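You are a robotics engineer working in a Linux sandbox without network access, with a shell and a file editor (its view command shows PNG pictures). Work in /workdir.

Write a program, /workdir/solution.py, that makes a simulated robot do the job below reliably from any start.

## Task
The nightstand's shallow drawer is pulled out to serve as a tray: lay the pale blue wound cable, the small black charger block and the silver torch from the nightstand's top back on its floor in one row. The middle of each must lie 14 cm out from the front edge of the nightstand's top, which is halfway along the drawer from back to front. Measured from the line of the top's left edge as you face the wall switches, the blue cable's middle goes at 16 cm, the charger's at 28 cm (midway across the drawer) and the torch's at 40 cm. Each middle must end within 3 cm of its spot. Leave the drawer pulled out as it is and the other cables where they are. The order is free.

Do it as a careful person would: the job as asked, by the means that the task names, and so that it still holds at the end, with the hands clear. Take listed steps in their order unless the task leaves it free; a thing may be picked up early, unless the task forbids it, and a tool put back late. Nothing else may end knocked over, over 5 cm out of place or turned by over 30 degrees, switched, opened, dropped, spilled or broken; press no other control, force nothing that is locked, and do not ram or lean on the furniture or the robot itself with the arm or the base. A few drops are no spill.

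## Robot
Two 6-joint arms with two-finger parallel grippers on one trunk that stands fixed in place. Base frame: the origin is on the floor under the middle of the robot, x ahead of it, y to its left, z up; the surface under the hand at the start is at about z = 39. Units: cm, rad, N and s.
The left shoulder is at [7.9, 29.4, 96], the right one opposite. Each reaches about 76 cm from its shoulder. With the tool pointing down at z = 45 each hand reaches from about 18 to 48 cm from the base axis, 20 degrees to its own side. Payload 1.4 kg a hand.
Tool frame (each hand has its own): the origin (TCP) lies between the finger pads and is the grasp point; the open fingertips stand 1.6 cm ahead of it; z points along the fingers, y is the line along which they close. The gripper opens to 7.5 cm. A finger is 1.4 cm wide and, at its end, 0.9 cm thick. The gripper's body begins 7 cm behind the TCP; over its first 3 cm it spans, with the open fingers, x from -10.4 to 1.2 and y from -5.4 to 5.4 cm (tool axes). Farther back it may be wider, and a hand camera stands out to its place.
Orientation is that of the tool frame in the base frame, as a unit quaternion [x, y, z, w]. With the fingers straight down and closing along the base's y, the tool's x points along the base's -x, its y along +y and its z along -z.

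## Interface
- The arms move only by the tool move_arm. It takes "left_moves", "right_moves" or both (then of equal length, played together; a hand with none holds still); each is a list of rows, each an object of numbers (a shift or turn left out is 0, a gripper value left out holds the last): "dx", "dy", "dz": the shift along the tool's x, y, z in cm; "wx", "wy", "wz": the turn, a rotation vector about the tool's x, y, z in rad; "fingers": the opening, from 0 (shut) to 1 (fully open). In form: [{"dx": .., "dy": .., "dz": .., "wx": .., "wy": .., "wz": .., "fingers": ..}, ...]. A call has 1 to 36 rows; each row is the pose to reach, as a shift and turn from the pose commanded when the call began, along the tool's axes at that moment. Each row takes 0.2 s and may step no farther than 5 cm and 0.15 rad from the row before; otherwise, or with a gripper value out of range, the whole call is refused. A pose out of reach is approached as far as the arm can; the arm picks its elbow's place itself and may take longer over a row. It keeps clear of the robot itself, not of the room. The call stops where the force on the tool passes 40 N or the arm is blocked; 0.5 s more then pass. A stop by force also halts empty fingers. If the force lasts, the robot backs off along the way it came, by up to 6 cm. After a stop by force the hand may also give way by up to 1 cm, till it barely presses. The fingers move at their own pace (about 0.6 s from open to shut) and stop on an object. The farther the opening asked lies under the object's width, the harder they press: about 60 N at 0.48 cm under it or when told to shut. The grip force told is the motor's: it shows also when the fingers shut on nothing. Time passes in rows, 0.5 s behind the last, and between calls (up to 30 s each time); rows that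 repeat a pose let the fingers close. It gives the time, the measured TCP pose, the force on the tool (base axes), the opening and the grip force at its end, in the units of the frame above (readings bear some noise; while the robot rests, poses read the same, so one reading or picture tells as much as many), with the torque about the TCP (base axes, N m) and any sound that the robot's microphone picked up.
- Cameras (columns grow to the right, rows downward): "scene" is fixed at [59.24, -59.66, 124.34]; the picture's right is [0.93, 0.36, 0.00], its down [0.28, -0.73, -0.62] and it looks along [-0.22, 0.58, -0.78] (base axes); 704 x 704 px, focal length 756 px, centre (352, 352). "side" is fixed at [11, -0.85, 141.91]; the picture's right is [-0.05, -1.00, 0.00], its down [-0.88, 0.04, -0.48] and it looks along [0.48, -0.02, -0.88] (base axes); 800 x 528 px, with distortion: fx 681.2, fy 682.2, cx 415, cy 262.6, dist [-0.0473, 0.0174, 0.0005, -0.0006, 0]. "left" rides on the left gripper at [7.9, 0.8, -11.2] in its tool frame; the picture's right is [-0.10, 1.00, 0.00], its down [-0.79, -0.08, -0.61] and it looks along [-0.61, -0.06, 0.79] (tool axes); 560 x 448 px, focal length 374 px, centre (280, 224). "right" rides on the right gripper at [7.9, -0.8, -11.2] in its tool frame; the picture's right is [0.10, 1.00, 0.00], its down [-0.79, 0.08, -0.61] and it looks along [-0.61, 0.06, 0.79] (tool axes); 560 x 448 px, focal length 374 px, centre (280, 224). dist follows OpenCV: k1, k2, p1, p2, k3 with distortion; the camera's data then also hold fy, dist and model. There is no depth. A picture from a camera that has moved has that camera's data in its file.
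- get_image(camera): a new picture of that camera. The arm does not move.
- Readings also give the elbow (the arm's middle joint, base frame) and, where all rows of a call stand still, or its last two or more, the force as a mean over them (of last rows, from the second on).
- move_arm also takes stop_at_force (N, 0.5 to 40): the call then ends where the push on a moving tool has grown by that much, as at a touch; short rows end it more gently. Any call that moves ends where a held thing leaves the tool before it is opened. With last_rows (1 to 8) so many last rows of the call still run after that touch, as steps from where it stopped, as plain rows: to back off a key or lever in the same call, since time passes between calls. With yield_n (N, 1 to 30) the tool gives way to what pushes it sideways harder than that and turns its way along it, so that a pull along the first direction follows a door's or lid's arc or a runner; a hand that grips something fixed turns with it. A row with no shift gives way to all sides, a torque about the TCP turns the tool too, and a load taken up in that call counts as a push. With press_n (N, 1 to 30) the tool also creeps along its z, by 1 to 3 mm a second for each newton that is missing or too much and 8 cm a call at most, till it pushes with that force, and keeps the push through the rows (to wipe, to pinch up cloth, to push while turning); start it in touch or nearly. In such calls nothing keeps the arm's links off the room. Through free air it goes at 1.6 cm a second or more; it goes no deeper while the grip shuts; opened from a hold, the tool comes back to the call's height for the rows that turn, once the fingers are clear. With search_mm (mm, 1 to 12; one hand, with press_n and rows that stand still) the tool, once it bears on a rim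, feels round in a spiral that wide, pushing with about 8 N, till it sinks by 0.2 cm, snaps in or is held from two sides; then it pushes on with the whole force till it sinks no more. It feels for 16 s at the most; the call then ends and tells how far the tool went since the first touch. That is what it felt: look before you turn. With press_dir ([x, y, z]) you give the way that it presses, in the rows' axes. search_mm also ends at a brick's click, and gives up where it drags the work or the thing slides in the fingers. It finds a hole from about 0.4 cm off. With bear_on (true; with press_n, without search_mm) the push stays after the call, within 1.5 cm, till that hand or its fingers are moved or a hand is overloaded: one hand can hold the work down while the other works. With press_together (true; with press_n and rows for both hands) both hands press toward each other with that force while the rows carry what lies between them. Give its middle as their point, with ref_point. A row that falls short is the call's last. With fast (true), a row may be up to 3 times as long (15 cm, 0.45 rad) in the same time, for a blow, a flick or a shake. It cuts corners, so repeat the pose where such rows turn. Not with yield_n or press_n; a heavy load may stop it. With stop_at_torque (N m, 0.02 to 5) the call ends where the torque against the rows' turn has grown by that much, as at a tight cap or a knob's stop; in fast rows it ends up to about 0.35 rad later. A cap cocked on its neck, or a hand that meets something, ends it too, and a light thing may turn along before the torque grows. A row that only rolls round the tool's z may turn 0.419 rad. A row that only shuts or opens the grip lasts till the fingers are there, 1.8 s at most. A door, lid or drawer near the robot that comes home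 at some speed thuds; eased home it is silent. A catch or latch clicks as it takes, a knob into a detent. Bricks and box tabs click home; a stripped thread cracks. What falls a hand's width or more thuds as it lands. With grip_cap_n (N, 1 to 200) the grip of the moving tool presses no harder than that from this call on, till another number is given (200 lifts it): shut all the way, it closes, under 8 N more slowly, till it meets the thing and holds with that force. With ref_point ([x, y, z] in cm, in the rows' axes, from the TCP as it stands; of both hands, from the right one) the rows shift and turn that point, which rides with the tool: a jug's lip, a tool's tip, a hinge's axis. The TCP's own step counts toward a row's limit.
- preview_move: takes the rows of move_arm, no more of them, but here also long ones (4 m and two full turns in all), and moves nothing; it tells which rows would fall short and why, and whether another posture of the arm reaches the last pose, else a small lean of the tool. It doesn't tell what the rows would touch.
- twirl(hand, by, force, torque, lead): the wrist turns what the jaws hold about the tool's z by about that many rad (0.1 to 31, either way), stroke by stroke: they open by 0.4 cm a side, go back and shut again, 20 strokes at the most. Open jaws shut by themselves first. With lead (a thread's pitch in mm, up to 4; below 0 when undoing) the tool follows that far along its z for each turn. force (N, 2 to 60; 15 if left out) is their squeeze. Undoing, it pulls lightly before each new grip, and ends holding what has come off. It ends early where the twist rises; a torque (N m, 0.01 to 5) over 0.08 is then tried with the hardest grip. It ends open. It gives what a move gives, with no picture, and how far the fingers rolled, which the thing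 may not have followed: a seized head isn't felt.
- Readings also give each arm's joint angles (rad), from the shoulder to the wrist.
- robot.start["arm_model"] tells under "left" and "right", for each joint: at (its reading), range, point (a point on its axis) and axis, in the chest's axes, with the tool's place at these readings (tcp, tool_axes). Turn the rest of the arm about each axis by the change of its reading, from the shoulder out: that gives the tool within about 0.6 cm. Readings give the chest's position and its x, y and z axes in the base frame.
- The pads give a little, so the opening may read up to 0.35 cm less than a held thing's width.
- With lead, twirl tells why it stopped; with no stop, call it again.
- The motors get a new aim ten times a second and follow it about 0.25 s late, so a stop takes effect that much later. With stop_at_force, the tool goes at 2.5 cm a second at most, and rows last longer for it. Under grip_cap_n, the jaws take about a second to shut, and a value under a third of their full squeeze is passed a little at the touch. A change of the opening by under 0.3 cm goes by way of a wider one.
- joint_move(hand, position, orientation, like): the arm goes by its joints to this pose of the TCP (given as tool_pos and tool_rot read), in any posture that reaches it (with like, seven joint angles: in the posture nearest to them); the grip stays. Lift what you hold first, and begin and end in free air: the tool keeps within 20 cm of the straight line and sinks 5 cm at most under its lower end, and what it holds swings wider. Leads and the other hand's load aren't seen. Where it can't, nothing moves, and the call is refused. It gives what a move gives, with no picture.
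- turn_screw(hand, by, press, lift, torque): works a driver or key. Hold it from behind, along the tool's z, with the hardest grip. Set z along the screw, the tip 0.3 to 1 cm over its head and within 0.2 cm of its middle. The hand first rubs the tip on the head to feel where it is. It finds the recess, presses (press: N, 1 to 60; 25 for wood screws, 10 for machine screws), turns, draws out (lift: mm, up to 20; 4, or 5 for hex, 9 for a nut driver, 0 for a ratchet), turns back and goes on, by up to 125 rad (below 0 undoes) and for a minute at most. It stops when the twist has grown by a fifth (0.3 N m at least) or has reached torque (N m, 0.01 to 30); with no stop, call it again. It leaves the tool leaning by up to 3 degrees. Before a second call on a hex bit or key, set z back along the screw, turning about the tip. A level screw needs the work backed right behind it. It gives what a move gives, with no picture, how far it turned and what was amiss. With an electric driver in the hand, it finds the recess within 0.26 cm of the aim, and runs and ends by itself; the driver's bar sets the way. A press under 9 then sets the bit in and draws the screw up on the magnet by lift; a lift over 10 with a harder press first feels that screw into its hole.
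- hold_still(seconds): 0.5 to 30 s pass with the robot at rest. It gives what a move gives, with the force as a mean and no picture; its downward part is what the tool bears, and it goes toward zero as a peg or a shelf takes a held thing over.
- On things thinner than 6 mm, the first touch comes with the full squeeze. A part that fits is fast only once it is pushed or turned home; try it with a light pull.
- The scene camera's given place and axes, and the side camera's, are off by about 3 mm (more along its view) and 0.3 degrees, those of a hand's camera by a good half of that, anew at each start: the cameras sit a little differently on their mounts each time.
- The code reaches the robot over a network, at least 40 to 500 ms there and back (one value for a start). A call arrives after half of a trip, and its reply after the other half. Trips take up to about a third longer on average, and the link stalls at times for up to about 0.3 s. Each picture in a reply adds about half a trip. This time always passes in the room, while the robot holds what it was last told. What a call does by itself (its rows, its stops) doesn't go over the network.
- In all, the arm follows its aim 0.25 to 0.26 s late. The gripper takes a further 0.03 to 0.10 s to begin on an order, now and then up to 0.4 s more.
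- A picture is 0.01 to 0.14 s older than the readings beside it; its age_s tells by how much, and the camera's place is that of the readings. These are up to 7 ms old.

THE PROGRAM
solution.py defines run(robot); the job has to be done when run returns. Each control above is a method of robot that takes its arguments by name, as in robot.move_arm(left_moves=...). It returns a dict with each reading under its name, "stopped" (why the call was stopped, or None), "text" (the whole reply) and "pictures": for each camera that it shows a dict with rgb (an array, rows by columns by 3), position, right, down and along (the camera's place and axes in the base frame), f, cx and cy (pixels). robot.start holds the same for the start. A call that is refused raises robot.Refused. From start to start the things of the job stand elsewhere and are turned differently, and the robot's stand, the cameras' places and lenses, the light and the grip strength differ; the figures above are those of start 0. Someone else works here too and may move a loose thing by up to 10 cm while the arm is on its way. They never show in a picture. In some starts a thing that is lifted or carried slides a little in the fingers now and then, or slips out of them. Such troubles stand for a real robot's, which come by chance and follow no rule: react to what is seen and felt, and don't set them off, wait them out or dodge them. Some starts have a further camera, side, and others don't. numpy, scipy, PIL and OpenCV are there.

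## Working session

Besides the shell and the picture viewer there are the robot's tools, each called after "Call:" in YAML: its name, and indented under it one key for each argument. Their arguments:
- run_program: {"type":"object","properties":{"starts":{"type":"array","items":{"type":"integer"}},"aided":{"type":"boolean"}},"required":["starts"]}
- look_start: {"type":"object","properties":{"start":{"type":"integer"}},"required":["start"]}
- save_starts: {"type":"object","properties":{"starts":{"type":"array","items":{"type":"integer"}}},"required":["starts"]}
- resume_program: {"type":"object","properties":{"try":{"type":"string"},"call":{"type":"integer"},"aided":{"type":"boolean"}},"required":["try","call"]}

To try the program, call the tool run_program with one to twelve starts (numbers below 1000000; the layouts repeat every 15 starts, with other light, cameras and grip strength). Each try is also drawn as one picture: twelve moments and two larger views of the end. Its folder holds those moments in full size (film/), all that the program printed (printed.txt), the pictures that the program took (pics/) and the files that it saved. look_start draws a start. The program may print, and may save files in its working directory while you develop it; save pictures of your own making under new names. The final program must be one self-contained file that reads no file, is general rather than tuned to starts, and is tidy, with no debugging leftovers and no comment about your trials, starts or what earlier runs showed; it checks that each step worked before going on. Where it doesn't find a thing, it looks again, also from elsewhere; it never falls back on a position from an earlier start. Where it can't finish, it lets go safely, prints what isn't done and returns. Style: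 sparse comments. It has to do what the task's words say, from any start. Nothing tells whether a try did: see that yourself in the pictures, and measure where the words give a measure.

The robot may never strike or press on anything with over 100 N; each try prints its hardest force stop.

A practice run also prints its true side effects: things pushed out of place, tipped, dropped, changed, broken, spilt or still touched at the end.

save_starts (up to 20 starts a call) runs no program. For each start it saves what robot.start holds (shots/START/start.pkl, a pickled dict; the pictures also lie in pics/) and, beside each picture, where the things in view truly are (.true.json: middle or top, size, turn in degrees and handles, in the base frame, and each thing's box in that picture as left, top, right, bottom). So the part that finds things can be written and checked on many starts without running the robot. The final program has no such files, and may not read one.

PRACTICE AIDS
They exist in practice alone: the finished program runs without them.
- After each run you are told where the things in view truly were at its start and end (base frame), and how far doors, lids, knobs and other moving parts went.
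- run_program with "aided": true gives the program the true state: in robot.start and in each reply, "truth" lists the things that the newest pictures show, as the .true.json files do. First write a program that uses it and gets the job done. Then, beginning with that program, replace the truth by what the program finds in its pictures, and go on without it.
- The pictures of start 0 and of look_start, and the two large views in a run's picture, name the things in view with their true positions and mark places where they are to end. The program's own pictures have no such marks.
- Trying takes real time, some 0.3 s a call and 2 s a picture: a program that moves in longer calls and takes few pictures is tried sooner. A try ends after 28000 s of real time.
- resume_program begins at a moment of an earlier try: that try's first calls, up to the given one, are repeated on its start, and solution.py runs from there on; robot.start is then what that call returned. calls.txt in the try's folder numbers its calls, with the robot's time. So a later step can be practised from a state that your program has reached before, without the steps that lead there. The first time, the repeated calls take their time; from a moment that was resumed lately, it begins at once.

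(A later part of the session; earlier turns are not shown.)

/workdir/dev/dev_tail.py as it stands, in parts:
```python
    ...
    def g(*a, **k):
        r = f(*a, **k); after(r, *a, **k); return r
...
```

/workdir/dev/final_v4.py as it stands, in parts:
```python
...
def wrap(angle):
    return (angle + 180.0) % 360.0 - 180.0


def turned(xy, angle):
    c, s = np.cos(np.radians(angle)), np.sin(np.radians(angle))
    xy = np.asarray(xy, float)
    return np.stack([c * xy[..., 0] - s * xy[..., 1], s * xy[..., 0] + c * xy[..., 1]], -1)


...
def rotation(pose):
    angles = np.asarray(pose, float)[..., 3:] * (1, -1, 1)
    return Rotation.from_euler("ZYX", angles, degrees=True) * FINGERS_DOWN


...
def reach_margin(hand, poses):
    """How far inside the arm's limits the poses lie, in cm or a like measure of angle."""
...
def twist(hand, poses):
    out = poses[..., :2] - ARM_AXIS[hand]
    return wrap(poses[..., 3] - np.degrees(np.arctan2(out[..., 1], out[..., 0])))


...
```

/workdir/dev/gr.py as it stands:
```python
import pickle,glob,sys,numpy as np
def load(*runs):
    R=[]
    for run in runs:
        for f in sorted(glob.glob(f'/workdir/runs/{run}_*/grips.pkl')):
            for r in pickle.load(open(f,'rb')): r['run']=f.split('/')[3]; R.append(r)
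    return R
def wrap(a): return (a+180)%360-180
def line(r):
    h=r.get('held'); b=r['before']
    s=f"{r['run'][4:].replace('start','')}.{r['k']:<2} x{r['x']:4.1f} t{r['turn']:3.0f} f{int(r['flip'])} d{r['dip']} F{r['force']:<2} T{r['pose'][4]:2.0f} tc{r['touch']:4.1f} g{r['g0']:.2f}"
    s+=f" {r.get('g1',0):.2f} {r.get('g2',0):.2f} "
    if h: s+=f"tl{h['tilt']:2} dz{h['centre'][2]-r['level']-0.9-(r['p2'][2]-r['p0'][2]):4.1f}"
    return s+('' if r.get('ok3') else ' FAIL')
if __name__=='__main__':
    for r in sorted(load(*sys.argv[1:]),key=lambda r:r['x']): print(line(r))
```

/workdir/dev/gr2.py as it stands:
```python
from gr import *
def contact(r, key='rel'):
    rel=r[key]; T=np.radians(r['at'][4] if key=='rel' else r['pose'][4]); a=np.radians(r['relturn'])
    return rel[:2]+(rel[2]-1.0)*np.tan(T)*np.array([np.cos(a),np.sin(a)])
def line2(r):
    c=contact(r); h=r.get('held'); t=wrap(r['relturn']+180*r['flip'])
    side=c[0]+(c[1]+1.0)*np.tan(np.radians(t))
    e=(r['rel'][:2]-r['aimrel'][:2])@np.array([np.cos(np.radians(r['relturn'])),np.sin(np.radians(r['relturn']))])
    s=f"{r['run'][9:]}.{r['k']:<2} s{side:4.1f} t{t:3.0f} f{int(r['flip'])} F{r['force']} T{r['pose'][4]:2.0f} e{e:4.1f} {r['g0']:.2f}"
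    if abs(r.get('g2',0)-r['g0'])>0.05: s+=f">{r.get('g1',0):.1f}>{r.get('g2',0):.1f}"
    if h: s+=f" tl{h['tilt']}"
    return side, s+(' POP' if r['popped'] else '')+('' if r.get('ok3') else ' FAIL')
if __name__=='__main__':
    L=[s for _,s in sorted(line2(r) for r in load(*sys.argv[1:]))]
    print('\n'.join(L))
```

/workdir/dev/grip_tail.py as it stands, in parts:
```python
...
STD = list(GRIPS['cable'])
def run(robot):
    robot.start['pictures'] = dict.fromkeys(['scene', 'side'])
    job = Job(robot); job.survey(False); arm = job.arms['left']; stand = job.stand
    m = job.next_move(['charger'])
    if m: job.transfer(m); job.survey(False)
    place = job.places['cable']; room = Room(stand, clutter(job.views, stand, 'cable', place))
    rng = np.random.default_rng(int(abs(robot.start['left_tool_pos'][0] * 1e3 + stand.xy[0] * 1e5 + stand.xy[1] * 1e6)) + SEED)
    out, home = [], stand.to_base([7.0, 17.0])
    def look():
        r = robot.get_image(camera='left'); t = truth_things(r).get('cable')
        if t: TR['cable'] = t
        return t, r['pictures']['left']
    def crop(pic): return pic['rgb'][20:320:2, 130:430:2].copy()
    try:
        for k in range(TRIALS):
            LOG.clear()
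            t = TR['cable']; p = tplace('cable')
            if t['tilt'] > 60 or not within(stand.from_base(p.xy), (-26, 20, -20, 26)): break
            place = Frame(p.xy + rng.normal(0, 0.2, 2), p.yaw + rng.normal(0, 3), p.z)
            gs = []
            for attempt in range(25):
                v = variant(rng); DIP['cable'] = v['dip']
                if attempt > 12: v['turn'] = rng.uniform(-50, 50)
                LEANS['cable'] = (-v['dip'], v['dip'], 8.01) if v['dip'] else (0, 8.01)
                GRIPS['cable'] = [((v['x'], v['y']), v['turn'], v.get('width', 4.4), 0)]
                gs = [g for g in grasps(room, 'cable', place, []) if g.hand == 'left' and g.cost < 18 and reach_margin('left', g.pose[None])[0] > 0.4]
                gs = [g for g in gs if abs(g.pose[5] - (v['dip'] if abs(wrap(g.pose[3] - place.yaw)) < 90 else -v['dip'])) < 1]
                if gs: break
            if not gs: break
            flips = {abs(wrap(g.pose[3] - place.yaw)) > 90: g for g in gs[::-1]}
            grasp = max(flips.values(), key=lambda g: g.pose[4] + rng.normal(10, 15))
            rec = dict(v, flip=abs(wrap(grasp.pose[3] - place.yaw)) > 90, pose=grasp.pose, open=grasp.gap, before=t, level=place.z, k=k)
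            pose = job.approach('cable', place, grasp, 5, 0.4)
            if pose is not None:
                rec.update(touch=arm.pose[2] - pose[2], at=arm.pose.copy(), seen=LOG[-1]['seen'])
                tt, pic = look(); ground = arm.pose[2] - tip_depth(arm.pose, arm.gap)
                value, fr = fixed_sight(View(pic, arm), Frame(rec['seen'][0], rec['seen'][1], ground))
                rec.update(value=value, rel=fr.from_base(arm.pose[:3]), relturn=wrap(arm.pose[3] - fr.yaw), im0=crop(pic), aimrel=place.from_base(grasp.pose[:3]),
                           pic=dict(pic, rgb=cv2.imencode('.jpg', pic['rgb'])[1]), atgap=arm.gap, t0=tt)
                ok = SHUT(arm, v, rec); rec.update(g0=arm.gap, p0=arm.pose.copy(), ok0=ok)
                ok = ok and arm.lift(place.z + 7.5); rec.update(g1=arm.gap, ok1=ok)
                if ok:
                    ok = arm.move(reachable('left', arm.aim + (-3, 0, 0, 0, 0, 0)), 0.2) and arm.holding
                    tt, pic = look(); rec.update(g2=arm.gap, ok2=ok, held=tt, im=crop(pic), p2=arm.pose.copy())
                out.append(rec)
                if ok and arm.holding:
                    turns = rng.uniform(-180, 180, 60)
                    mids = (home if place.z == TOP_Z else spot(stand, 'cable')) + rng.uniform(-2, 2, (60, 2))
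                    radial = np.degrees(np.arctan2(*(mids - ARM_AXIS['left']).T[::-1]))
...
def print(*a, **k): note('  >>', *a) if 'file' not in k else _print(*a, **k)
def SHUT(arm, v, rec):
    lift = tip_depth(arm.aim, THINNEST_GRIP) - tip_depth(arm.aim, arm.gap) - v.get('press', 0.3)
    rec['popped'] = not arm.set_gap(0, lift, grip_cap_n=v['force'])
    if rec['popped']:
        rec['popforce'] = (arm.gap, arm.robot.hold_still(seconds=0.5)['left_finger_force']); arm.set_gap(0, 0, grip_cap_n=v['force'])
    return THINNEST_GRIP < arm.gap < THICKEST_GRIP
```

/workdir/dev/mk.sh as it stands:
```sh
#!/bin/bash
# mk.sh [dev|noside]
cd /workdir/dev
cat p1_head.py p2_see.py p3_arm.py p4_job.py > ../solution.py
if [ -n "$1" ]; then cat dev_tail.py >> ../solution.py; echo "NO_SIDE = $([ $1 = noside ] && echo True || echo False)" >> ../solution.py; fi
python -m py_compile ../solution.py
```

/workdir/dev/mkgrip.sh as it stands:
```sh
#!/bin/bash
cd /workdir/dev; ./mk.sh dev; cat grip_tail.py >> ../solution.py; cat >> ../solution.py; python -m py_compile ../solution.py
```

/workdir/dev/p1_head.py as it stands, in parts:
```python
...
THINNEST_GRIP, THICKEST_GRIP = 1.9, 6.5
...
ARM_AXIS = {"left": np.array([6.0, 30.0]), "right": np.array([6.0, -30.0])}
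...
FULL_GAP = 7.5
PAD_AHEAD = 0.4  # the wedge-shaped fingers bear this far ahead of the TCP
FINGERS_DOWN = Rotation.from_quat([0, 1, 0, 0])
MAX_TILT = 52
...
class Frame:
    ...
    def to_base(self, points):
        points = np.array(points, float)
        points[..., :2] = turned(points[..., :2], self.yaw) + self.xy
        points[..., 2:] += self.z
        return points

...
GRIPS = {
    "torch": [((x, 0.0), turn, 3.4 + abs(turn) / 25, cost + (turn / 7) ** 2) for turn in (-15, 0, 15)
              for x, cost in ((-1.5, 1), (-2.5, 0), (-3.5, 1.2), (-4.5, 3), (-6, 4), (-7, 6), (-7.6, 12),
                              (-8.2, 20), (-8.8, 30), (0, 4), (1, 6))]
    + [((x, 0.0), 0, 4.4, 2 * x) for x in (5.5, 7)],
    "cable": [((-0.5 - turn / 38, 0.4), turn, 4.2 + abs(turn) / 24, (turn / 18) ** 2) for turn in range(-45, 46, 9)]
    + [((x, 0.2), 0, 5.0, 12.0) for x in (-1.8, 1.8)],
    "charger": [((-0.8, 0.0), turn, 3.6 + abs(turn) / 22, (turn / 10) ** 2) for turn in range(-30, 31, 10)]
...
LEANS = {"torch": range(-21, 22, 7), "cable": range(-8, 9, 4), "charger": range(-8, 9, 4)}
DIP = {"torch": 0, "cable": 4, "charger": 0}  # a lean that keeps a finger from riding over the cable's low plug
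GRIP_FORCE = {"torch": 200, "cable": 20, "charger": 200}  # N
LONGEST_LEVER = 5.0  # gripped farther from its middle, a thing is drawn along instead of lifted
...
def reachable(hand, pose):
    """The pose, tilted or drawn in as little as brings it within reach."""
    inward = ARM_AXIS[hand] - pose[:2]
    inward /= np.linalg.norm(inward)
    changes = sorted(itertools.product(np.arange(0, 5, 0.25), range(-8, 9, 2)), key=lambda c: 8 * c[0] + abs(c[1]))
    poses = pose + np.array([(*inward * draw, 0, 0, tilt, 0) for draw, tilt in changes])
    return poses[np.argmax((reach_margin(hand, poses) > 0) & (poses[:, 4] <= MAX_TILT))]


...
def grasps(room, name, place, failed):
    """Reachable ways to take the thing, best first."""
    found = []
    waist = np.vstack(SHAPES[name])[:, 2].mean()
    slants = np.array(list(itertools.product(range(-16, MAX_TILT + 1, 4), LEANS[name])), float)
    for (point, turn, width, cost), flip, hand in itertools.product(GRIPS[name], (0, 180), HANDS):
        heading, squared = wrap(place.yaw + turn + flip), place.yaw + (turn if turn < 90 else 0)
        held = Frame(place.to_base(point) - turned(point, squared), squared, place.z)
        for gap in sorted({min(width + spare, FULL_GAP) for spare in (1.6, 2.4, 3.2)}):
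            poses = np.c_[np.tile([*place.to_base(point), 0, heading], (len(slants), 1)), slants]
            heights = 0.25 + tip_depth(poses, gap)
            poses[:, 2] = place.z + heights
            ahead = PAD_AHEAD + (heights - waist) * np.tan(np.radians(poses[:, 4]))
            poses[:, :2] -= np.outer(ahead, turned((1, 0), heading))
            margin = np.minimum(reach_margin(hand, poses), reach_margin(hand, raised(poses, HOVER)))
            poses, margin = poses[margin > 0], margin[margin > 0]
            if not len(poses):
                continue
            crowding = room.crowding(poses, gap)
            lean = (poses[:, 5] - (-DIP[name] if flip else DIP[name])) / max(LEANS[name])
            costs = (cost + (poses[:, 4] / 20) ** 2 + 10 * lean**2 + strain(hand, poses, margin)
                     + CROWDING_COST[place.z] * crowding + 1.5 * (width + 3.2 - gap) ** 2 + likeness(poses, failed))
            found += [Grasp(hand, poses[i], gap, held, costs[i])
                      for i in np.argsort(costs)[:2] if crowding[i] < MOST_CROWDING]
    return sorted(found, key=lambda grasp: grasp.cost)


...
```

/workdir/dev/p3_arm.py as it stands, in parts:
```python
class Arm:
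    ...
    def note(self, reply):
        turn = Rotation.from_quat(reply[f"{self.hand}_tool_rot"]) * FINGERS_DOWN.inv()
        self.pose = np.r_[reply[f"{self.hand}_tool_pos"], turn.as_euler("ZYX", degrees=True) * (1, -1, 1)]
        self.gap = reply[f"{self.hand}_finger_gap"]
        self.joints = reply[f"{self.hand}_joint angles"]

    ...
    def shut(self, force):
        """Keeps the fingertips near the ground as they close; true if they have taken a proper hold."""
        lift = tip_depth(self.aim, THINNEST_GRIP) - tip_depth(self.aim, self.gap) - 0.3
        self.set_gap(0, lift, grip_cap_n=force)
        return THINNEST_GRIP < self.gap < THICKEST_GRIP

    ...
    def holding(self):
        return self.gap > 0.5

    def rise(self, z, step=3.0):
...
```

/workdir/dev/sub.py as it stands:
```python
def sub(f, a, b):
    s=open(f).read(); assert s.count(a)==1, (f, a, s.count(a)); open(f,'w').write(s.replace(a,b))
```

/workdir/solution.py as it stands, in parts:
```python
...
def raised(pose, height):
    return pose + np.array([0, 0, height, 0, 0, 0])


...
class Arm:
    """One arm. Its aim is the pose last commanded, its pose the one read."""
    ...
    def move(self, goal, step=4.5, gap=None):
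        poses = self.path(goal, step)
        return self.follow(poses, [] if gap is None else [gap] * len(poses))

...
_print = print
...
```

View /tmp/m.png

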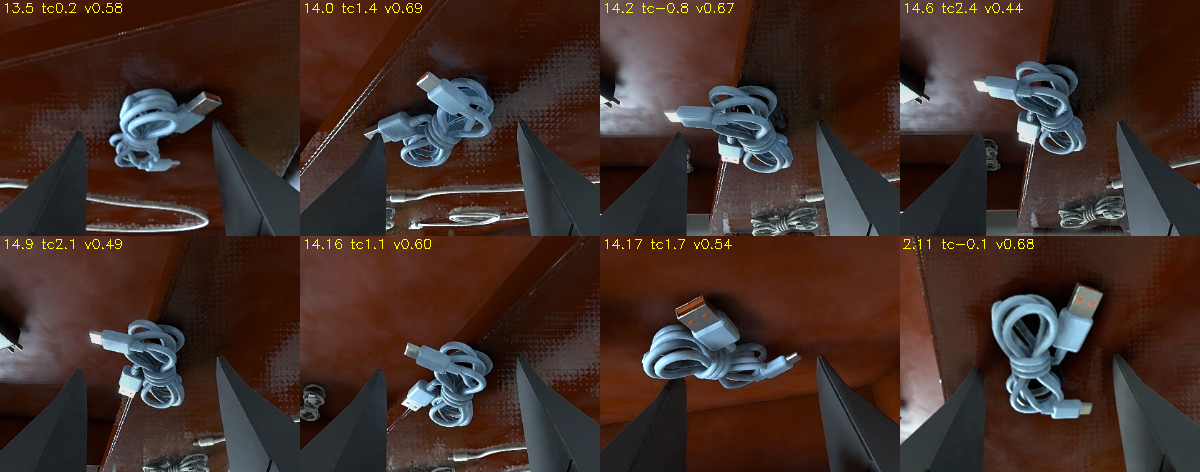

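```bash
cd /workdir/dev; python - <<'E'
from gr import *
import importlib.util
sp=importlib.util.spec_from_file_location('S','/workdir/dev/final_v4.py'); S=importlib.util.module_from_spec(sp); sp.loader.exec_module(S)
for r in load('059'):
    if r['run'][9:] in ('14',) or not r.get('ok3'):
        p=r['pose']; a=r['at']; ax=S.rotation(a).as_matrix(); w=a[:3]+ax@S.WRIST_IN_TOOL; cam=a[:3]+ax@[8.3,0,-12]
        print(r['run'][9:],r['k'],np.round(a,1),'m',np.round(S.reach_margin('left',np.array([p,a])),1),'tw %.0f'%S.twist('left',a),'wrist',np.round(w),'cam',np.round(cam),'tc %.1f'%r['touch'],r.get('ok3'))
E
ls ../runs/059_start14/film
```

```text
13 5 [ 57.2  13.3  54.2 -11.8  26.8  -0. ] m [1.8 2.7] tw 6 wrist [54. 14. 71.] cam [45. 16. 61.] tc 0.2 None
14 0 [ 61.4  15.8  55.4 -42.7  32.9   0.4] m [1.3 1.1] tw -28 wrist [57. 19. 72.] cam [51. 25. 61.] tc 1.4 None
14 1 [ 58.2  14.4  54.1 -65.6  28.5   0.5] m [0.6 0.5] tw -49 wrist [56. 18. 71.] cam [53. 26. 61.] tc 0.1 True
14 2 [ 56.8  14.1  53.2 -71.3  29.3  -1.7] m [0.7 0.3] tw -54 wrist [56. 18. 70.] cam [53. 27. 60.] tc -0.8 False
14 6 [ 57.4  13.8  56.4 -74.8  29.8   2.5] m [0.4 1.9] tw -57 wrist [56. 18. 73.] cam [53. 26. 63.] tc 2.4 None
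14 9 [ 56.8  14.8  56.1 -68.3  25.4   2.2] m [1.2 2.3] tw -52 wrist [55. 18. 73.] cam [52. 26. 63.] tc 2.1 None
14 16 [ 56.   15.1  55.1 -49.9  26.4   1.5] m [2.  3.9] tw -33 wrist [53. 17. 72.] cam [48. 25. 62.] tc 1.1 None
14 17 [48.8  8.7 42.6  5.4 42.6 -1.2] m [0.4 1.7] tw 32 wrist [41.  8. 58.] cam [35.  8. 46.] tc 1.7 None
14 19 [48.2 11.4 41.5 32.4 35.8 -4. ] m [0.6 1.2] tw 56 wrist [42.  9. 58.] cam [36.  5. 46.] tc 0.6 True
14 20 [44.8  9.4 41.3 29.2 19.9 -3.6] m [1.6 1.5] tw 57 wrist [43. 10. 58.] cam [34.  4. 50.] tc 0.3 True
14 21 [ 43.    7.   41.6 -38.6  29.3  -1.9] m [2.1 2.6] tw -7 wrist [40. 10. 58.] cam [33. 15. 48.] tc 0.7 True
2 11 [ 53.1  23.3  53.8 -79.4   4.2   0.8] m [2.  1.7] tw -71 wrist [53. 20. 71.] cam [51. 32. 65.] tc -0.1 None
00_0s.png
01_22s.png
02_61s.png
03_80s.png
04_107s.png
05_150s.png
06_188s.png
07_261s.png
08_322s.png
09_399s.png
10_549s.png
11_610s.png
```

View /workdir/runs/059_start14/film.png

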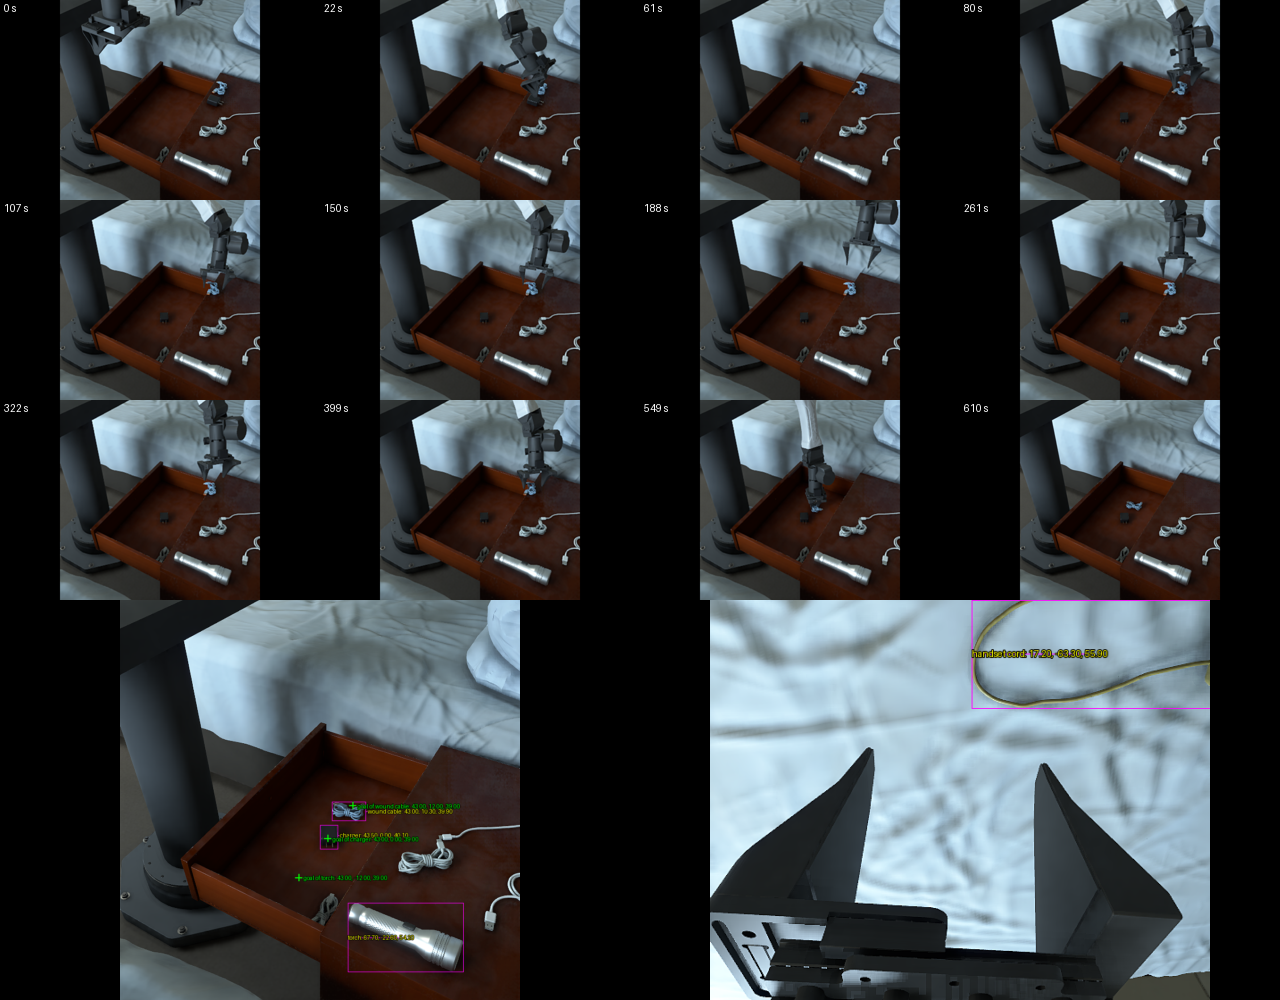

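```bash
cd /workdir/dev; grep -n 'get_image' ../runs/059_start14/calls.txt | sed -n 5,12p; ./mk.sh dev; cat >> ../solution.py <<'E'

def run(robot):
    arm = Arm(robot, 'left')
    def show(r): _print(arm.pose, arm.pose - arm.aim, np.round(r['left_ft_force']), [round(j, 2) for j in r['left_joint angles']], r['text'][:r['text'].find('time:')][:150].replace('\n', ' '))
    show(robot.start)
    mv = robot.move_arm
    class R:
        Refused = robot.Refused; hold_still = robot.hold_still
        def move_arm(self, **k): self.r = mv(**k); return self.r
    arm.robot = R()
    for k in range(16):
        if not arm.move(raised(arm.aim, -0.4), 0.5): break
        show(arm.robot.r)
        if arm.pose[2] - arm.aim[2] > 2.2: break
    for c in ('left', 'side', 'scene'): robot.get_image(camera=c)
E
```

```text
40:40 63.3 s get_image
41:41 63.5 s get_image
45:45 72.8 s get_image
48:48 75.4 s get_image
57:57 83.8 s get_image
62:62 93.7 s get_image
65:65 96.6 s get_image
68:68 99.2 s get_image
```

Call:
resume_program:
  try: "059_start14"
  call: 50
  aided: true

```text
start 14: the program crashed; ended at 87 s after 10 calls; force stops 1, the hardest at 40 N; side effects: hank is still touched; picture: runs/060_start14/film.png
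truly, at the start (base frame, cm): charger middle [61.7, 7.0, 53.1], turned -90.0 degrees; nightstand drawer top [43.0, 0.0, 39.0], turned -90.0 degrees; torch middle [67.7, -22.6, 54.2], turned 0.0 degrees; wound cable middle [60.5, 15.8, 52.9], turned -83.0 degrees; nightstand drawer middle [45.0, 0.0, 41.9], slid to 30.0 (shut 0.0, open 30.0); wound cable middle [65.4, -7.1, 53.4], turned -139.0 degrees; handset middle [41.4, -57.7, 60.6], turned -90.0 degrees; small plug middle [66.8, 0.3, 52.3], turned 123.0 degrees
truly, at the end (base frame, cm): charger middle [43.4, 0.1, 40.1], turned -148.0 degrees; nightstand drawer top [43.0, 0.0, 39.0], turned -90.0 degrees; torch middle [67.7, -22.6, 54.2], turned 0.0 degrees; wound cable middle [61.2, 15.6, 52.9], turned -79.0 degrees; small plug middle [66.8, 0.3, 52.3], turned 123.0 degrees; wound cable middle [65.4, -7.1, 53.4], turned -139.0 degrees; charging cable middle [85.0, 2.9, 52.3]; nightstand drawer middle [45.0, 0.0, 41.9], slid to 30.0 (shut 0.0, open 30.0); wide plug middle [78.3, -13.2, 52.4], turned -171.0 degrees; handset cord middle [17.2, -63.3, 55.9]; wound cable middle [51.8, -17.9, 40.1], turned -90.0 degrees
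truly, parts that move: nightstand drawer slides from 0 (shut) to 300 (open) mm: 300 at the start, 300 to 300 on the way, 300 at the end; hall light switch turns from -4 (shut) to 4 (open) degrees: 4.5 at the start, 4.5 to 4.5 on the way, 4.5 at the end; room light switch turns from -4 (shut) to 4 (open) degrees: 4.5 at the start, 4.5 to 4.5 on the way, 4.5 at the end; wall bed lamp switch turns from -4 (shut) to 4 (open) degrees: -4.5 at the start, -4.5 to -4.5 on the way, -4.5 at the end; window bed lamp switch turns from -4 (shut) to 4 (open) degrees: -4.5 at the start, -4.5 to -4.5 on the way, -4.5 at the end; night light switch turns from -4 (shut) to 4 (open) degrees: -4.5 at the start, -4.5 to -4.5 on the way, -4.5 at the end
.9  15.9  56.8 -42.3  32.9   0.4] [ 0.  -0.1  0.1 -0.   0.   0. ] [-12.   2.   7.] [0.2, 1.67, 0.0, 0.72, 0.24, 1.3, -0.46] 
[ 62.   15.8  56.5 -42.3  32.9   0.4] [ 0.1 -0.1  0.1 -0.   0.   0. ] [-2.  1.  2.] [0.2, 1.69, 0.0, 0.69, 0.25, 1.3, -0.46] 
[ 61.9  15.8  55.9 -42.3  32.9   0.4] [ 0.  -0.1 -0.  -0.   0.   0. ] [-8.  2.  5.] [0.2, 1.71, 0.0, 0.67, 0.26, 1.3, -0.46] 
[ 62.   15.7  55.7 -42.4  32.9   0.4] [ 0.1 -0.2  0.1 -0.1 -0.   0. ] [ 6. -1. -3.] [0.2, 1.73, 0.0, 0.64, 0.26, 1.3, -0.46] 
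[ 62.   15.8  55.3 -42.4  32.7   0.4] [ 0.1 -0.1  0.1 -0.1 -0.1 -0. ] [-9.  3.  6.] [0.2, 1.75, 0.0, 0.62, 0.27, 1.3, -0.46] 
[ 62.3  15.8  55.2 -42.5  33.1   0.7] [ 0.4 -0.2  0.5 -0.2  0.3  0.3] [-7.  2.  6.] [0.2, 1.77, 0.0, 0.58, 0.28, 1.3, -0.46] 
[ 62.5  15.7  55.1 -42.6  33.4   0.8] [ 0.6 -0.3  0.7 -0.3  0.5  0.4] [-11.   2.   7.] [0.2, 1.79, 0.0, 0.54, 0.29, 1.29, -0.46] 
[ 62.6  15.7  55.  -42.6  33.6   0.9] [ 0.7 -0.3  1.1 -0.4  0.7  0.5] [-11.   3.  10.] [0.2, 1.8, 0.0, 0.52, 0.3, 1.29, -0.46] 
[ 63.1  15.6  55.  -42.9  34.4   1.3] [ 1.2 -0.4  1.5 -0.6  1.5  0.9] [-8.  2. 10.] [0.2, 1.83, 0.0, 0.46, 0.31, 1.29, -0.46] 
The left arm was stopped: stopped in row 2 (left hand): the force on the tool passed its limit at 40 N (the readings are from after the stop); the commanded pose is now the measured one
Traceback (most recent call last):
  File "solution.py", line 1085, in run
    if not arm.move(raised(arm.aim, -0.4), 0.5): break
           ~~~~~~~~^^^^^^^^^^^^^^^^^^^^^^^^^^^^
  File "solution.py", line 764, in move
    return self.follow(poses, [] if gap is None else [gap] * len(poses))
           ~~~~~~~~~~~^^^^^^^^^^^^^^^^^^^^^^^^^^^^^^^^^^^^^^^^^^^^^^^^^^
  File "solution.py", line 1041, in g
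    r = f(*a, **k); after(r, *a, **k); return r
  File "solution.py", line 758, in follow
    if not self.command(self.robot.move_arm, part[-1], **{f"{self.hand}_moves": rows}, **options):
           ~~~~~~~~~~~~^^^^^^^^^^^^^^^^^^^^^^^^^^^^^^^^^^^^^^^^^^^^^^^^^^^^^^^^^^^^^^^^^^^^^^^^^^
  File "solution.py", line 734, in command
    self.note(self.robot.hold_still(seconds=1.0))  # the fingers may still be closing
              ~~~~~~~~~~~~~~~~~~~~~^^^^^^^^^^^^^
TypeError: Robot.__getattr__.<locals>.call() takes 0 positional arguments but 1 was given
```

```bash
cd /workdir/dev; grep 'get_image' ../runs/059_start14/calls.txt | sed -n 13,32p | tr '\n' ';'; sed -i 's/Refused = robot.Refused; hold_still = robot.hold_still/Refused = robot.Refused; hold_still = staticmethod(robot.hold_still)/' ../solution.py; sed -n 125,175p ../runs/059_start14/calls.txt | awk '{printf "%s %s %s;", $1,$2,substr($4,1,3)}'
```

```text
80 110.2 s get_image;86 122.3 s get_image;103 140.6 s get_image;106 142.7 s get_image;109 145.3 s get_image;122 157.6 s get_image;128 169.2 s get_image;145 188.1 s get_image;148 190.2 s get_image;151 192.8 s get_image;159 200.7 s get_image;162 202.8 s get_image;165 205.3 s get_image;173 213.0 s get_image;179 223.4 s get_image;182 229.3 s get_image;185 231.9 s get_image;193 239.5 s get_image;198 246.7 s get_image;201 249.2 s get_image;125 163.1 mov;126 168.2 mov;127 169.2 mov;128 169.2 get;129 170.4 mov;130 171.4 mov;131 172.4 mov;132 173.4 mov;133 174.4 mov;134 175.4 mov;135 176.4 mov;136 177.4 mov;137 178.4 mov;138 179.3 mov;139 180.4 mov;140 181.6 mov;141 183.2 hol;142 185.5 mov;143 186.5 mov;144 188.0 mov;145 188.1 get;146 189.1 mov;147 190.1 mov;148 190.2 get;149 191.3 mov;150 192.7 mov;151 192.8 get;152 193.9 mov;153 194.8 mov;154 196.2 mov;155 197.2 mov;156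 198.2 mov;157 199.2 mov;158 200.6 mov;159 200.7 get;160 201.7 mov;161 202.7 mov;162 202.8 get;163 203.9 mov;164 205.3 mov;165 205.3 get;166 206.4 mov;167 207.4 mov;168 208.6 mov;169 209.5 mov;170 210.5 mov;171 211.5 mov;172 212.9 mov;173 213.0 get;174 217.8 mov;175 219.6 hol;
```

Call:
resume_program:
  try: "059_start14"
  call: 153
  aided: true

```text
start 14: the program ran to its end; ended at 209 s after 18 calls; force stops 2, the hardest at 40 N; side effects: none; picture: runs/061_start14/film.png
truly, at the start (base frame, cm): charger middle [61.7, 7.0, 53.1], turned -90.0 degrees; nightstand drawer top [43.0, 0.0, 39.0], turned -90.0 degrees; torch middle [67.7, -22.6, 54.2], turned 0.0 degrees; wound cable middle [60.5, 15.8, 52.9], turned -83.0 degrees; nightstand drawer middle [45.0, 0.0, 41.9], slid to 30.0 (shut 0.0, open 30.0); wound cable middle [65.4, -7.1, 53.4], turned -139.0 degrees; handset middle [41.4, -57.7, 60.6], turned -90.0 degrees; small plug middle [66.8, 0.3, 52.3], turned 123.0 degrees
truly, at the end (base frame, cm): charger middle [43.4, 0.1, 40.1], turned -148.0 degrees; nightstand drawer top [43.0, 0.0, 39.0], turned -90.0 degrees; torch middle [67.7, -22.6, 54.2], turned 0.0 degrees; wound cable middle [58.0, 13.6, 52.9], turned -67.0 degrees; small plug middle [66.8, 0.3, 52.3], turned 123.0 degrees; nightstand drawer middle [45.0, 0.0, 41.9], slid to 30.0 (shut 0.0, open 30.0); wound cable middle [65.4, -7.1, 53.4], turned -139.0 degrees; charging cable middle [85.0, 2.9, 52.3]; handset cord middle [17.2, -63.3, 55.9]; wide plug middle [78.3, -13.2, 52.4], turned -171.0 degrees; wound cable middle [51.8, -17.9, 40.1], turned -90.0 degrees
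truly, parts that move: nightstand drawer slides from 0 (shut) to 300 (open) mm: 300 at the start, 300 to 300 on the way, 300 at the end; hall light switch turns from -4 (shut) to 4 (open) degrees: 4.5 at the start, 4.5 to 4.5 on the way, 4.5 at the end; room light switch turns from -4 (shut) to 4 (open) degrees: 4.5 at the start, 4.5 to 4.5 on the way, 4.5 at the end
[ 59.3  13.8  60.  -63.9  27.3   2.2] [0. 0. 0. 0. 0. 0.] [-4.  1.  4.] [0.25, 1.55, 0.0, 0.78, 0.45, 1.24, -0.79] 
[ 59.1  13.8  59.1 -63.6  27.1   2. ] [-0.2  0.  -0.5  0.2 -0.2 -0.2] [-1.  1.  1.] [0.25, 1.58, 0.0, 0.76, 0.45, 1.24, -0.79] 
[ 59.1  13.7  58.8 -63.7  27.    2.1] [-0.2 -0.  -0.4  0.2 -0.3 -0.1] [-14.   3.   8.] [0.26, 1.59, 0.0, 0.75, 0.45, 1.24, -0.79] 
[ 59.2  13.8  58.6 -63.7  27.2   2.3] [-0.1  0.1 -0.2  0.1 -0.1  0.1] [-4.  1.  4.] [0.25, 1.6, 0.0, 0.74, 0.45, 1.24, -0.79] 
[ 59.2  13.7  58.  -63.9  27.2   2.3] [-0.1 -0.1 -0.4 -0.  -0.1  0.1] [-13.   4.   7.] [0.26, 1.63, 0.0, 0.71, 0.45, 1.24, -0.79] 
[ 59.3  13.7  57.7 -63.8  27.4   2.4] [-0.  -0.1 -0.3  0.   0.1  0.2] [-8.  3.  4.] [0.26, 1.64, 0.0, 0.69, 0.45, 1.24, -0.79] 
[ 59.1  13.6  57.2 -63.9  27.1   2.2] [-0.2 -0.1 -0.4 -0.  -0.2  0. ] [-2.  1.  2.] [0.26, 1.66, 0.0, 0.68, 0.45, 1.24, -0.79] 
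[ 59.2  13.7  56.9 -63.8  27.3   2.3] [-0.1 -0.1 -0.3  0.1  0.1  0.1] [-8.  2.  5.] [0.26, 1.68, 0.0, 0.65, 0.45, 1.24, -0.79] 
[ 59.3  13.7  56.5 -63.8  27.3   2.3] [ 0.  -0.1 -0.2  0.1  0.1  0.1] [ 2.  0. -0.] [0.26, 1.71, 0.0, 0.61, 0.47, 1.24, -0.79] 
[ 59.3  13.7  56.  -63.8  27.3   2.3] [-0.  -0.1 -0.4  0.1  0.1  0.1] [ 8. -1. -3.] [0.26, 1.73, 0.0, 0.59, 0.47, 1.24, -0.79] 
[ 59.3  13.7  55.8 -63.8  27.4   2.4] [ 0.  -0.1 -0.2  0.   0.1  0.2] [-8.  2.  6.] [0.26, 1.74, 0.0, 0.58, 0.47, 1.24, -0.79] 
[ 59.3  13.6  55.4 -63.8  27.4   2.4] [-0.  -0.1 -0.2  0.   0.1  0.2] [-7.  2.  5.] [0.26, 1.76, 0.0, 0.55, 0.48, 1.24, -0.79] 
[ 59.1  13.7  54.7 -63.7  27.1   2.2] [-0.2 -0.1 -0.5  0.2 -0.2 -0. ] [-7.  2.  4.] [0.26, 1.78, 0.0, 0.52, 0.48, 1.24, -0.79] 
[ 59.1  13.8  54.4 -63.8  27.1   2. ] [-0.2 -0.  -0.4  0.1 -0.2 -0.2] [-10.   3.   6.] [0.26, 1.81, 0.0, 0.47, 0.51, 1.24, -0.79] 
The left arm was stopped: stopped in row 2 (left hand): the force on the tool passed its limit at 40 N (the readings are from after the stop); the commanded pose is now the measured one
```

```bash
cd /workdir/dev; grep -c 'met something' ../runs/059_*/trace.txt; python - <<'E'
from gr2 import *
import importlib.util
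sp=importlib.util.spec_from_file_location('S','/workdir/dev/final_v4.py'); S=importlib.util.module_from_spec(sp); sp.loader.exec_module(S)
rows=[]
for r in load('059'):
    h=r.get('held'); b=r['t0']
    if not h or not b or r['g2']>3.3: continue
    t=wrap(r['relturn']+180*r['flip']); rot=wrap(h['yaw']-b['yaw']-(r['p2'][3]-r['at'][3]))
    d=np.array(h['centre'][:2])-b['centre'][:2]-(r['p2'][:2]-r['at'][:2])
    c=contact(r); side=c[0]+(c[1]+1.0)*np.tan(np.radians(t))-0.38*(1-2*r['flip'])
    rows.append((t,rot,*S.turned(d,-b['yaw']),side,r['g2'],c[1]))
R=np.array(rows)
for lo,hi in ((-45,-20),(-20,-10),(-10,0),(0,10),(10,20),(20,45)):
    m=(R[:,0]>=lo)&(R[:,0]<hi); print(lo,hi,m.sum(),np.round(R[m].mean(0),2),np.round(R[m].std(0),2))
for lo,hi in ((-2.5,-1.4),(-1.4,-1.0),(-1.0,-0.6),(-0.6,-0.2),(-0.2,1)):
    m=(R[:,4]>=lo)&(R[:,4]<hi); print('s',lo,hi,m.sum(),np.round(np.sort(R[m,5]),1))
E
```

```text
../runs/059_start12/trace.txt:2
../runs/059_start13/trace.txt:0
../runs/059_start14/trace.txt:12
../runs/059_start2/trace.txt:0
../runs/059_start8/trace.txt:0
-45 -20 6 [-26.54 -14.34  -0.46  -0.6   -1.28   2.82   0.3 ] [6.13 7.04 0.56 0.33 0.49 0.19 0.34]
-20 -10 11 [-14.6   -6.91  -0.22  -0.32  -1.08   2.76   0.59] [2.69 4.87 0.33 0.41 0.47 0.21 0.26]
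-10 0 15 [-4.15  1.38 -0.02 -0.43 -0.94  2.75  0.43] [2.27 7.18 0.25 0.42 0.43 0.23 0.23]
0 10 15 [ 4.11  4.97  0.04 -0.39 -0.84  2.83  0.33] [1.89 6.23 0.23 0.29 0.53 0.23 0.27]
10 20 10 [13.69 10.09  0.23 -0.38 -0.41  2.72  0.38] [ 2.51 10.64  0.33  0.2   0.46  0.14  0.29]
20 45 12 [27.84  7.79  0.65 -0.22 -0.35  2.8   0.4 ] [ 4.46 11.52  0.43  0.26  0.47  0.17  0.27]
s -2.5 -1.4 13 [2.6 2.8 2.9 2.9 3.  3.  3.  3.  3.  3.  3.  3.1 3.1]
s -1.4 -1.0 13 [2.6 2.6 2.6 2.7 2.7 2.9 2.9 2.9 3.  3.  3.  3.  3.2]
s -1.0 -0.6 14 [2.4 2.5 2.6 2.6 2.6 2.6 2.7 2.8 2.9 2.9 2.9 2.9 3.  3.1]
s -0.6 -0.2 17 [2.4 2.4 2.5 2.5 2.5 2.6 2.6 2.6 2.7 2.7 2.7 2.8 2.8 2.8 2.9 3.  3. ]
s -0.2 1 12 [2.3 2.5 2.5 2.6 2.6 2.7 2.7 2.7 2.8 2.8 3.  3.1]
```

```bash
cd /workdir/dev; mkdir -p old/v4 && cp -n p[1-4]_*.py old/v4/; cat sub.py; python - <<'E'
from sub import sub
sub('p1_head.py', "PAD_AHEAD = 0.4  # the wedge-shaped fingers bear this far ahead of the TCP", "PAD_BEHIND = 0.2  # the pads bear this far behind the point that the hand's camera aims them at")
sub('p1_head.py', """    "cable": [((-0.5 - turn / 38, 0.4), turn, 4.2 + abs(turn) / 24, (turn / 18) ** 2) for turn in range(-45, 46, 9)]
    + [((x, 0.2), 0, 5.0, 12.0) for x in (-1.8, 1.8)],""",
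"""    # One finger passes between the cable's plugs, as the low one gives it too little to hold on to.
    "cable": [((-1.05 - turn / 38, 0.4), turn, 4.2 + abs(turn) / 24, ((turn - 5) / 16) ** 2)
              for turn in range(-36, 46, 9)] + [((1.8, 0.2), 0, 5.0, 18.0)],""")
sub('p1_head.py', """DIP = {"torch": 0, "cable": 4, "charger": 0}  # a lean that keeps a finger from riding over the cable's low plug
""", """SQUARING = {"torch": 1.0, "cable": 0.4, "charger": 1.0}  # the share of the hand's turn that the closing fingers pass on
""")
sub('p1_head.py', "place.yaw + (turn if turn < 90 else 0)", "place.yaw + SQUARING[name] * turn * (turn < 90)")
sub('p1_head.py', "ahead = PAD_AHEAD + (heights - waist) * np.tan(np.radians(poses[:, 4]))", "ahead = (heights - waist) * np.tan(np.radians(poses[:, 4])) - PAD_BEHIND")
sub('p1_head.py', "lean = (poses[:, 5] - (-DIP[name] if flip else DIP[name])) / max(LEANS[name])", "lean = poses[:, 5] / max(LEANS[name])")
sub('p1_head.py', '''    """The pose, tilted or drawn in as little as brings it within reach."""
    inward = ARM_AXIS[hand] - pose[:2]
    inward /= np.linalg.norm(inward)
    changes = sorted(itertools.product(np.arange(0, 5, 0.25), range(-8, 9, 2)), key=lambda c: 8 * c[0] + abs(c[1]))
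    poses = pose + np.array([(*inward * draw, 0, 0, tilt, 0) for draw, tilt in changes])
    return poses[np.argmax((reach_margin(hand, poses) > 0) & (poses[:, 4] <= MAX_TILT))]
''', '''    """The pose, tilted to keep the arm off its limits, and drawn in if nothing else brings it within reach."""
    inward = ARM_AXIS[hand] - pose[:2]
    inward /= np.linalg.norm(inward)
    draws, tilts = np.array(list(itertools.product(np.arange(0, 5, 0.25), range(-8, 9, 2)))).T
    poses = pose + np.outer(draws, [*inward, 0, 0, 0, 0]) + np.outer(tilts, [0, 0, 0, 0, 1, 0])
    margin = np.where(poses[:, 4] <= MAX_TILT, reach_margin(hand, poses), -1.0)
    return poses[np.argmin(16 * draws + np.abs(tilts) + 12 * np.maximum(1.2 - margin, 0) + 1000 * (margin <= 0))]
''')
sub('p3_arm.py', """        self.gap = reply[f"{self.hand}_finger_gap"]
""", """        self.gap, self.grip = reply[f"{self.hand}_finger_gap"], reply[f"{self.hand}_finger_force"]
""")
sub('p3_arm.py', "        return THINNEST_GRIP < self.gap < THICKEST_GRIP", "        return self.holding and THINNEST_GRIP < self.gap < THICKEST_GRIP")
sub('p3_arm.py', "        return self.gap > 0.5\n", "        return self.gap > 0.5 and self.grip > 4  # a stop may halt empty fingers half open\n")
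E
python - <<'E'
p='/workdir/dev/grip_tail.py'; s=open(p).read()
a=s.index("            gs = []\n"); b=s.index("            flips = ")
s=s[:a]+"""            gs = []
            for attempt in range(25):
                v = variant(rng); GRIPS['cable'] = [(*v['grip'][:3], 0)]
                gs = [g for g in grasps(room, 'cable', place, []) if g.hand == 'left' and g.cost < 14]
                if gs: break
            if not gs: break
"""+s[b:]
s=s.replace("            if pose is not None:\n","            if pose is None: note('REJECT', v['turn'], rec['flip'], grasp.pose, reach_margin('left', grasp.pose[None]), arm.pose - grasp.pose)\n            else:\n")
s=s.replace("stand.to_base([7.0, 17.0])","stand.to_base([min(7.0, 61 - stand.xy[0]), 17.0])")
s=s.replace("THINNEST_GRIP < arm.gap < THICKEST_GRIP","arm.holding and THINNEST_GRIP < arm.gap < THICKEST_GRIP")
s=s.replace("rec.update(g1=arm.gap, ok1=ok)","rec.update(g1=arm.gap, ok1=ok, f1=arm.grip)")
open(p,'w').write(s)
E
./mkgrip.sh <<'E'
TRIALS, SEED = 18, 0
def variant(rng):
    w = np.array([1 + (g[1] / 15) ** 2 for g in STD[:-1]]); g = STD[rng.choice(len(w), p=w / w.sum())]
    return dict(grip=g, x=g[0][0], turn=g[1], dip=0, force=20)
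E
```

```text
def sub(f, a, b):
    s=open(f).read(); assert s.count(a)==1, (f, a, s.count(a)); open(f,'w').write(s.replace(a,b))
```

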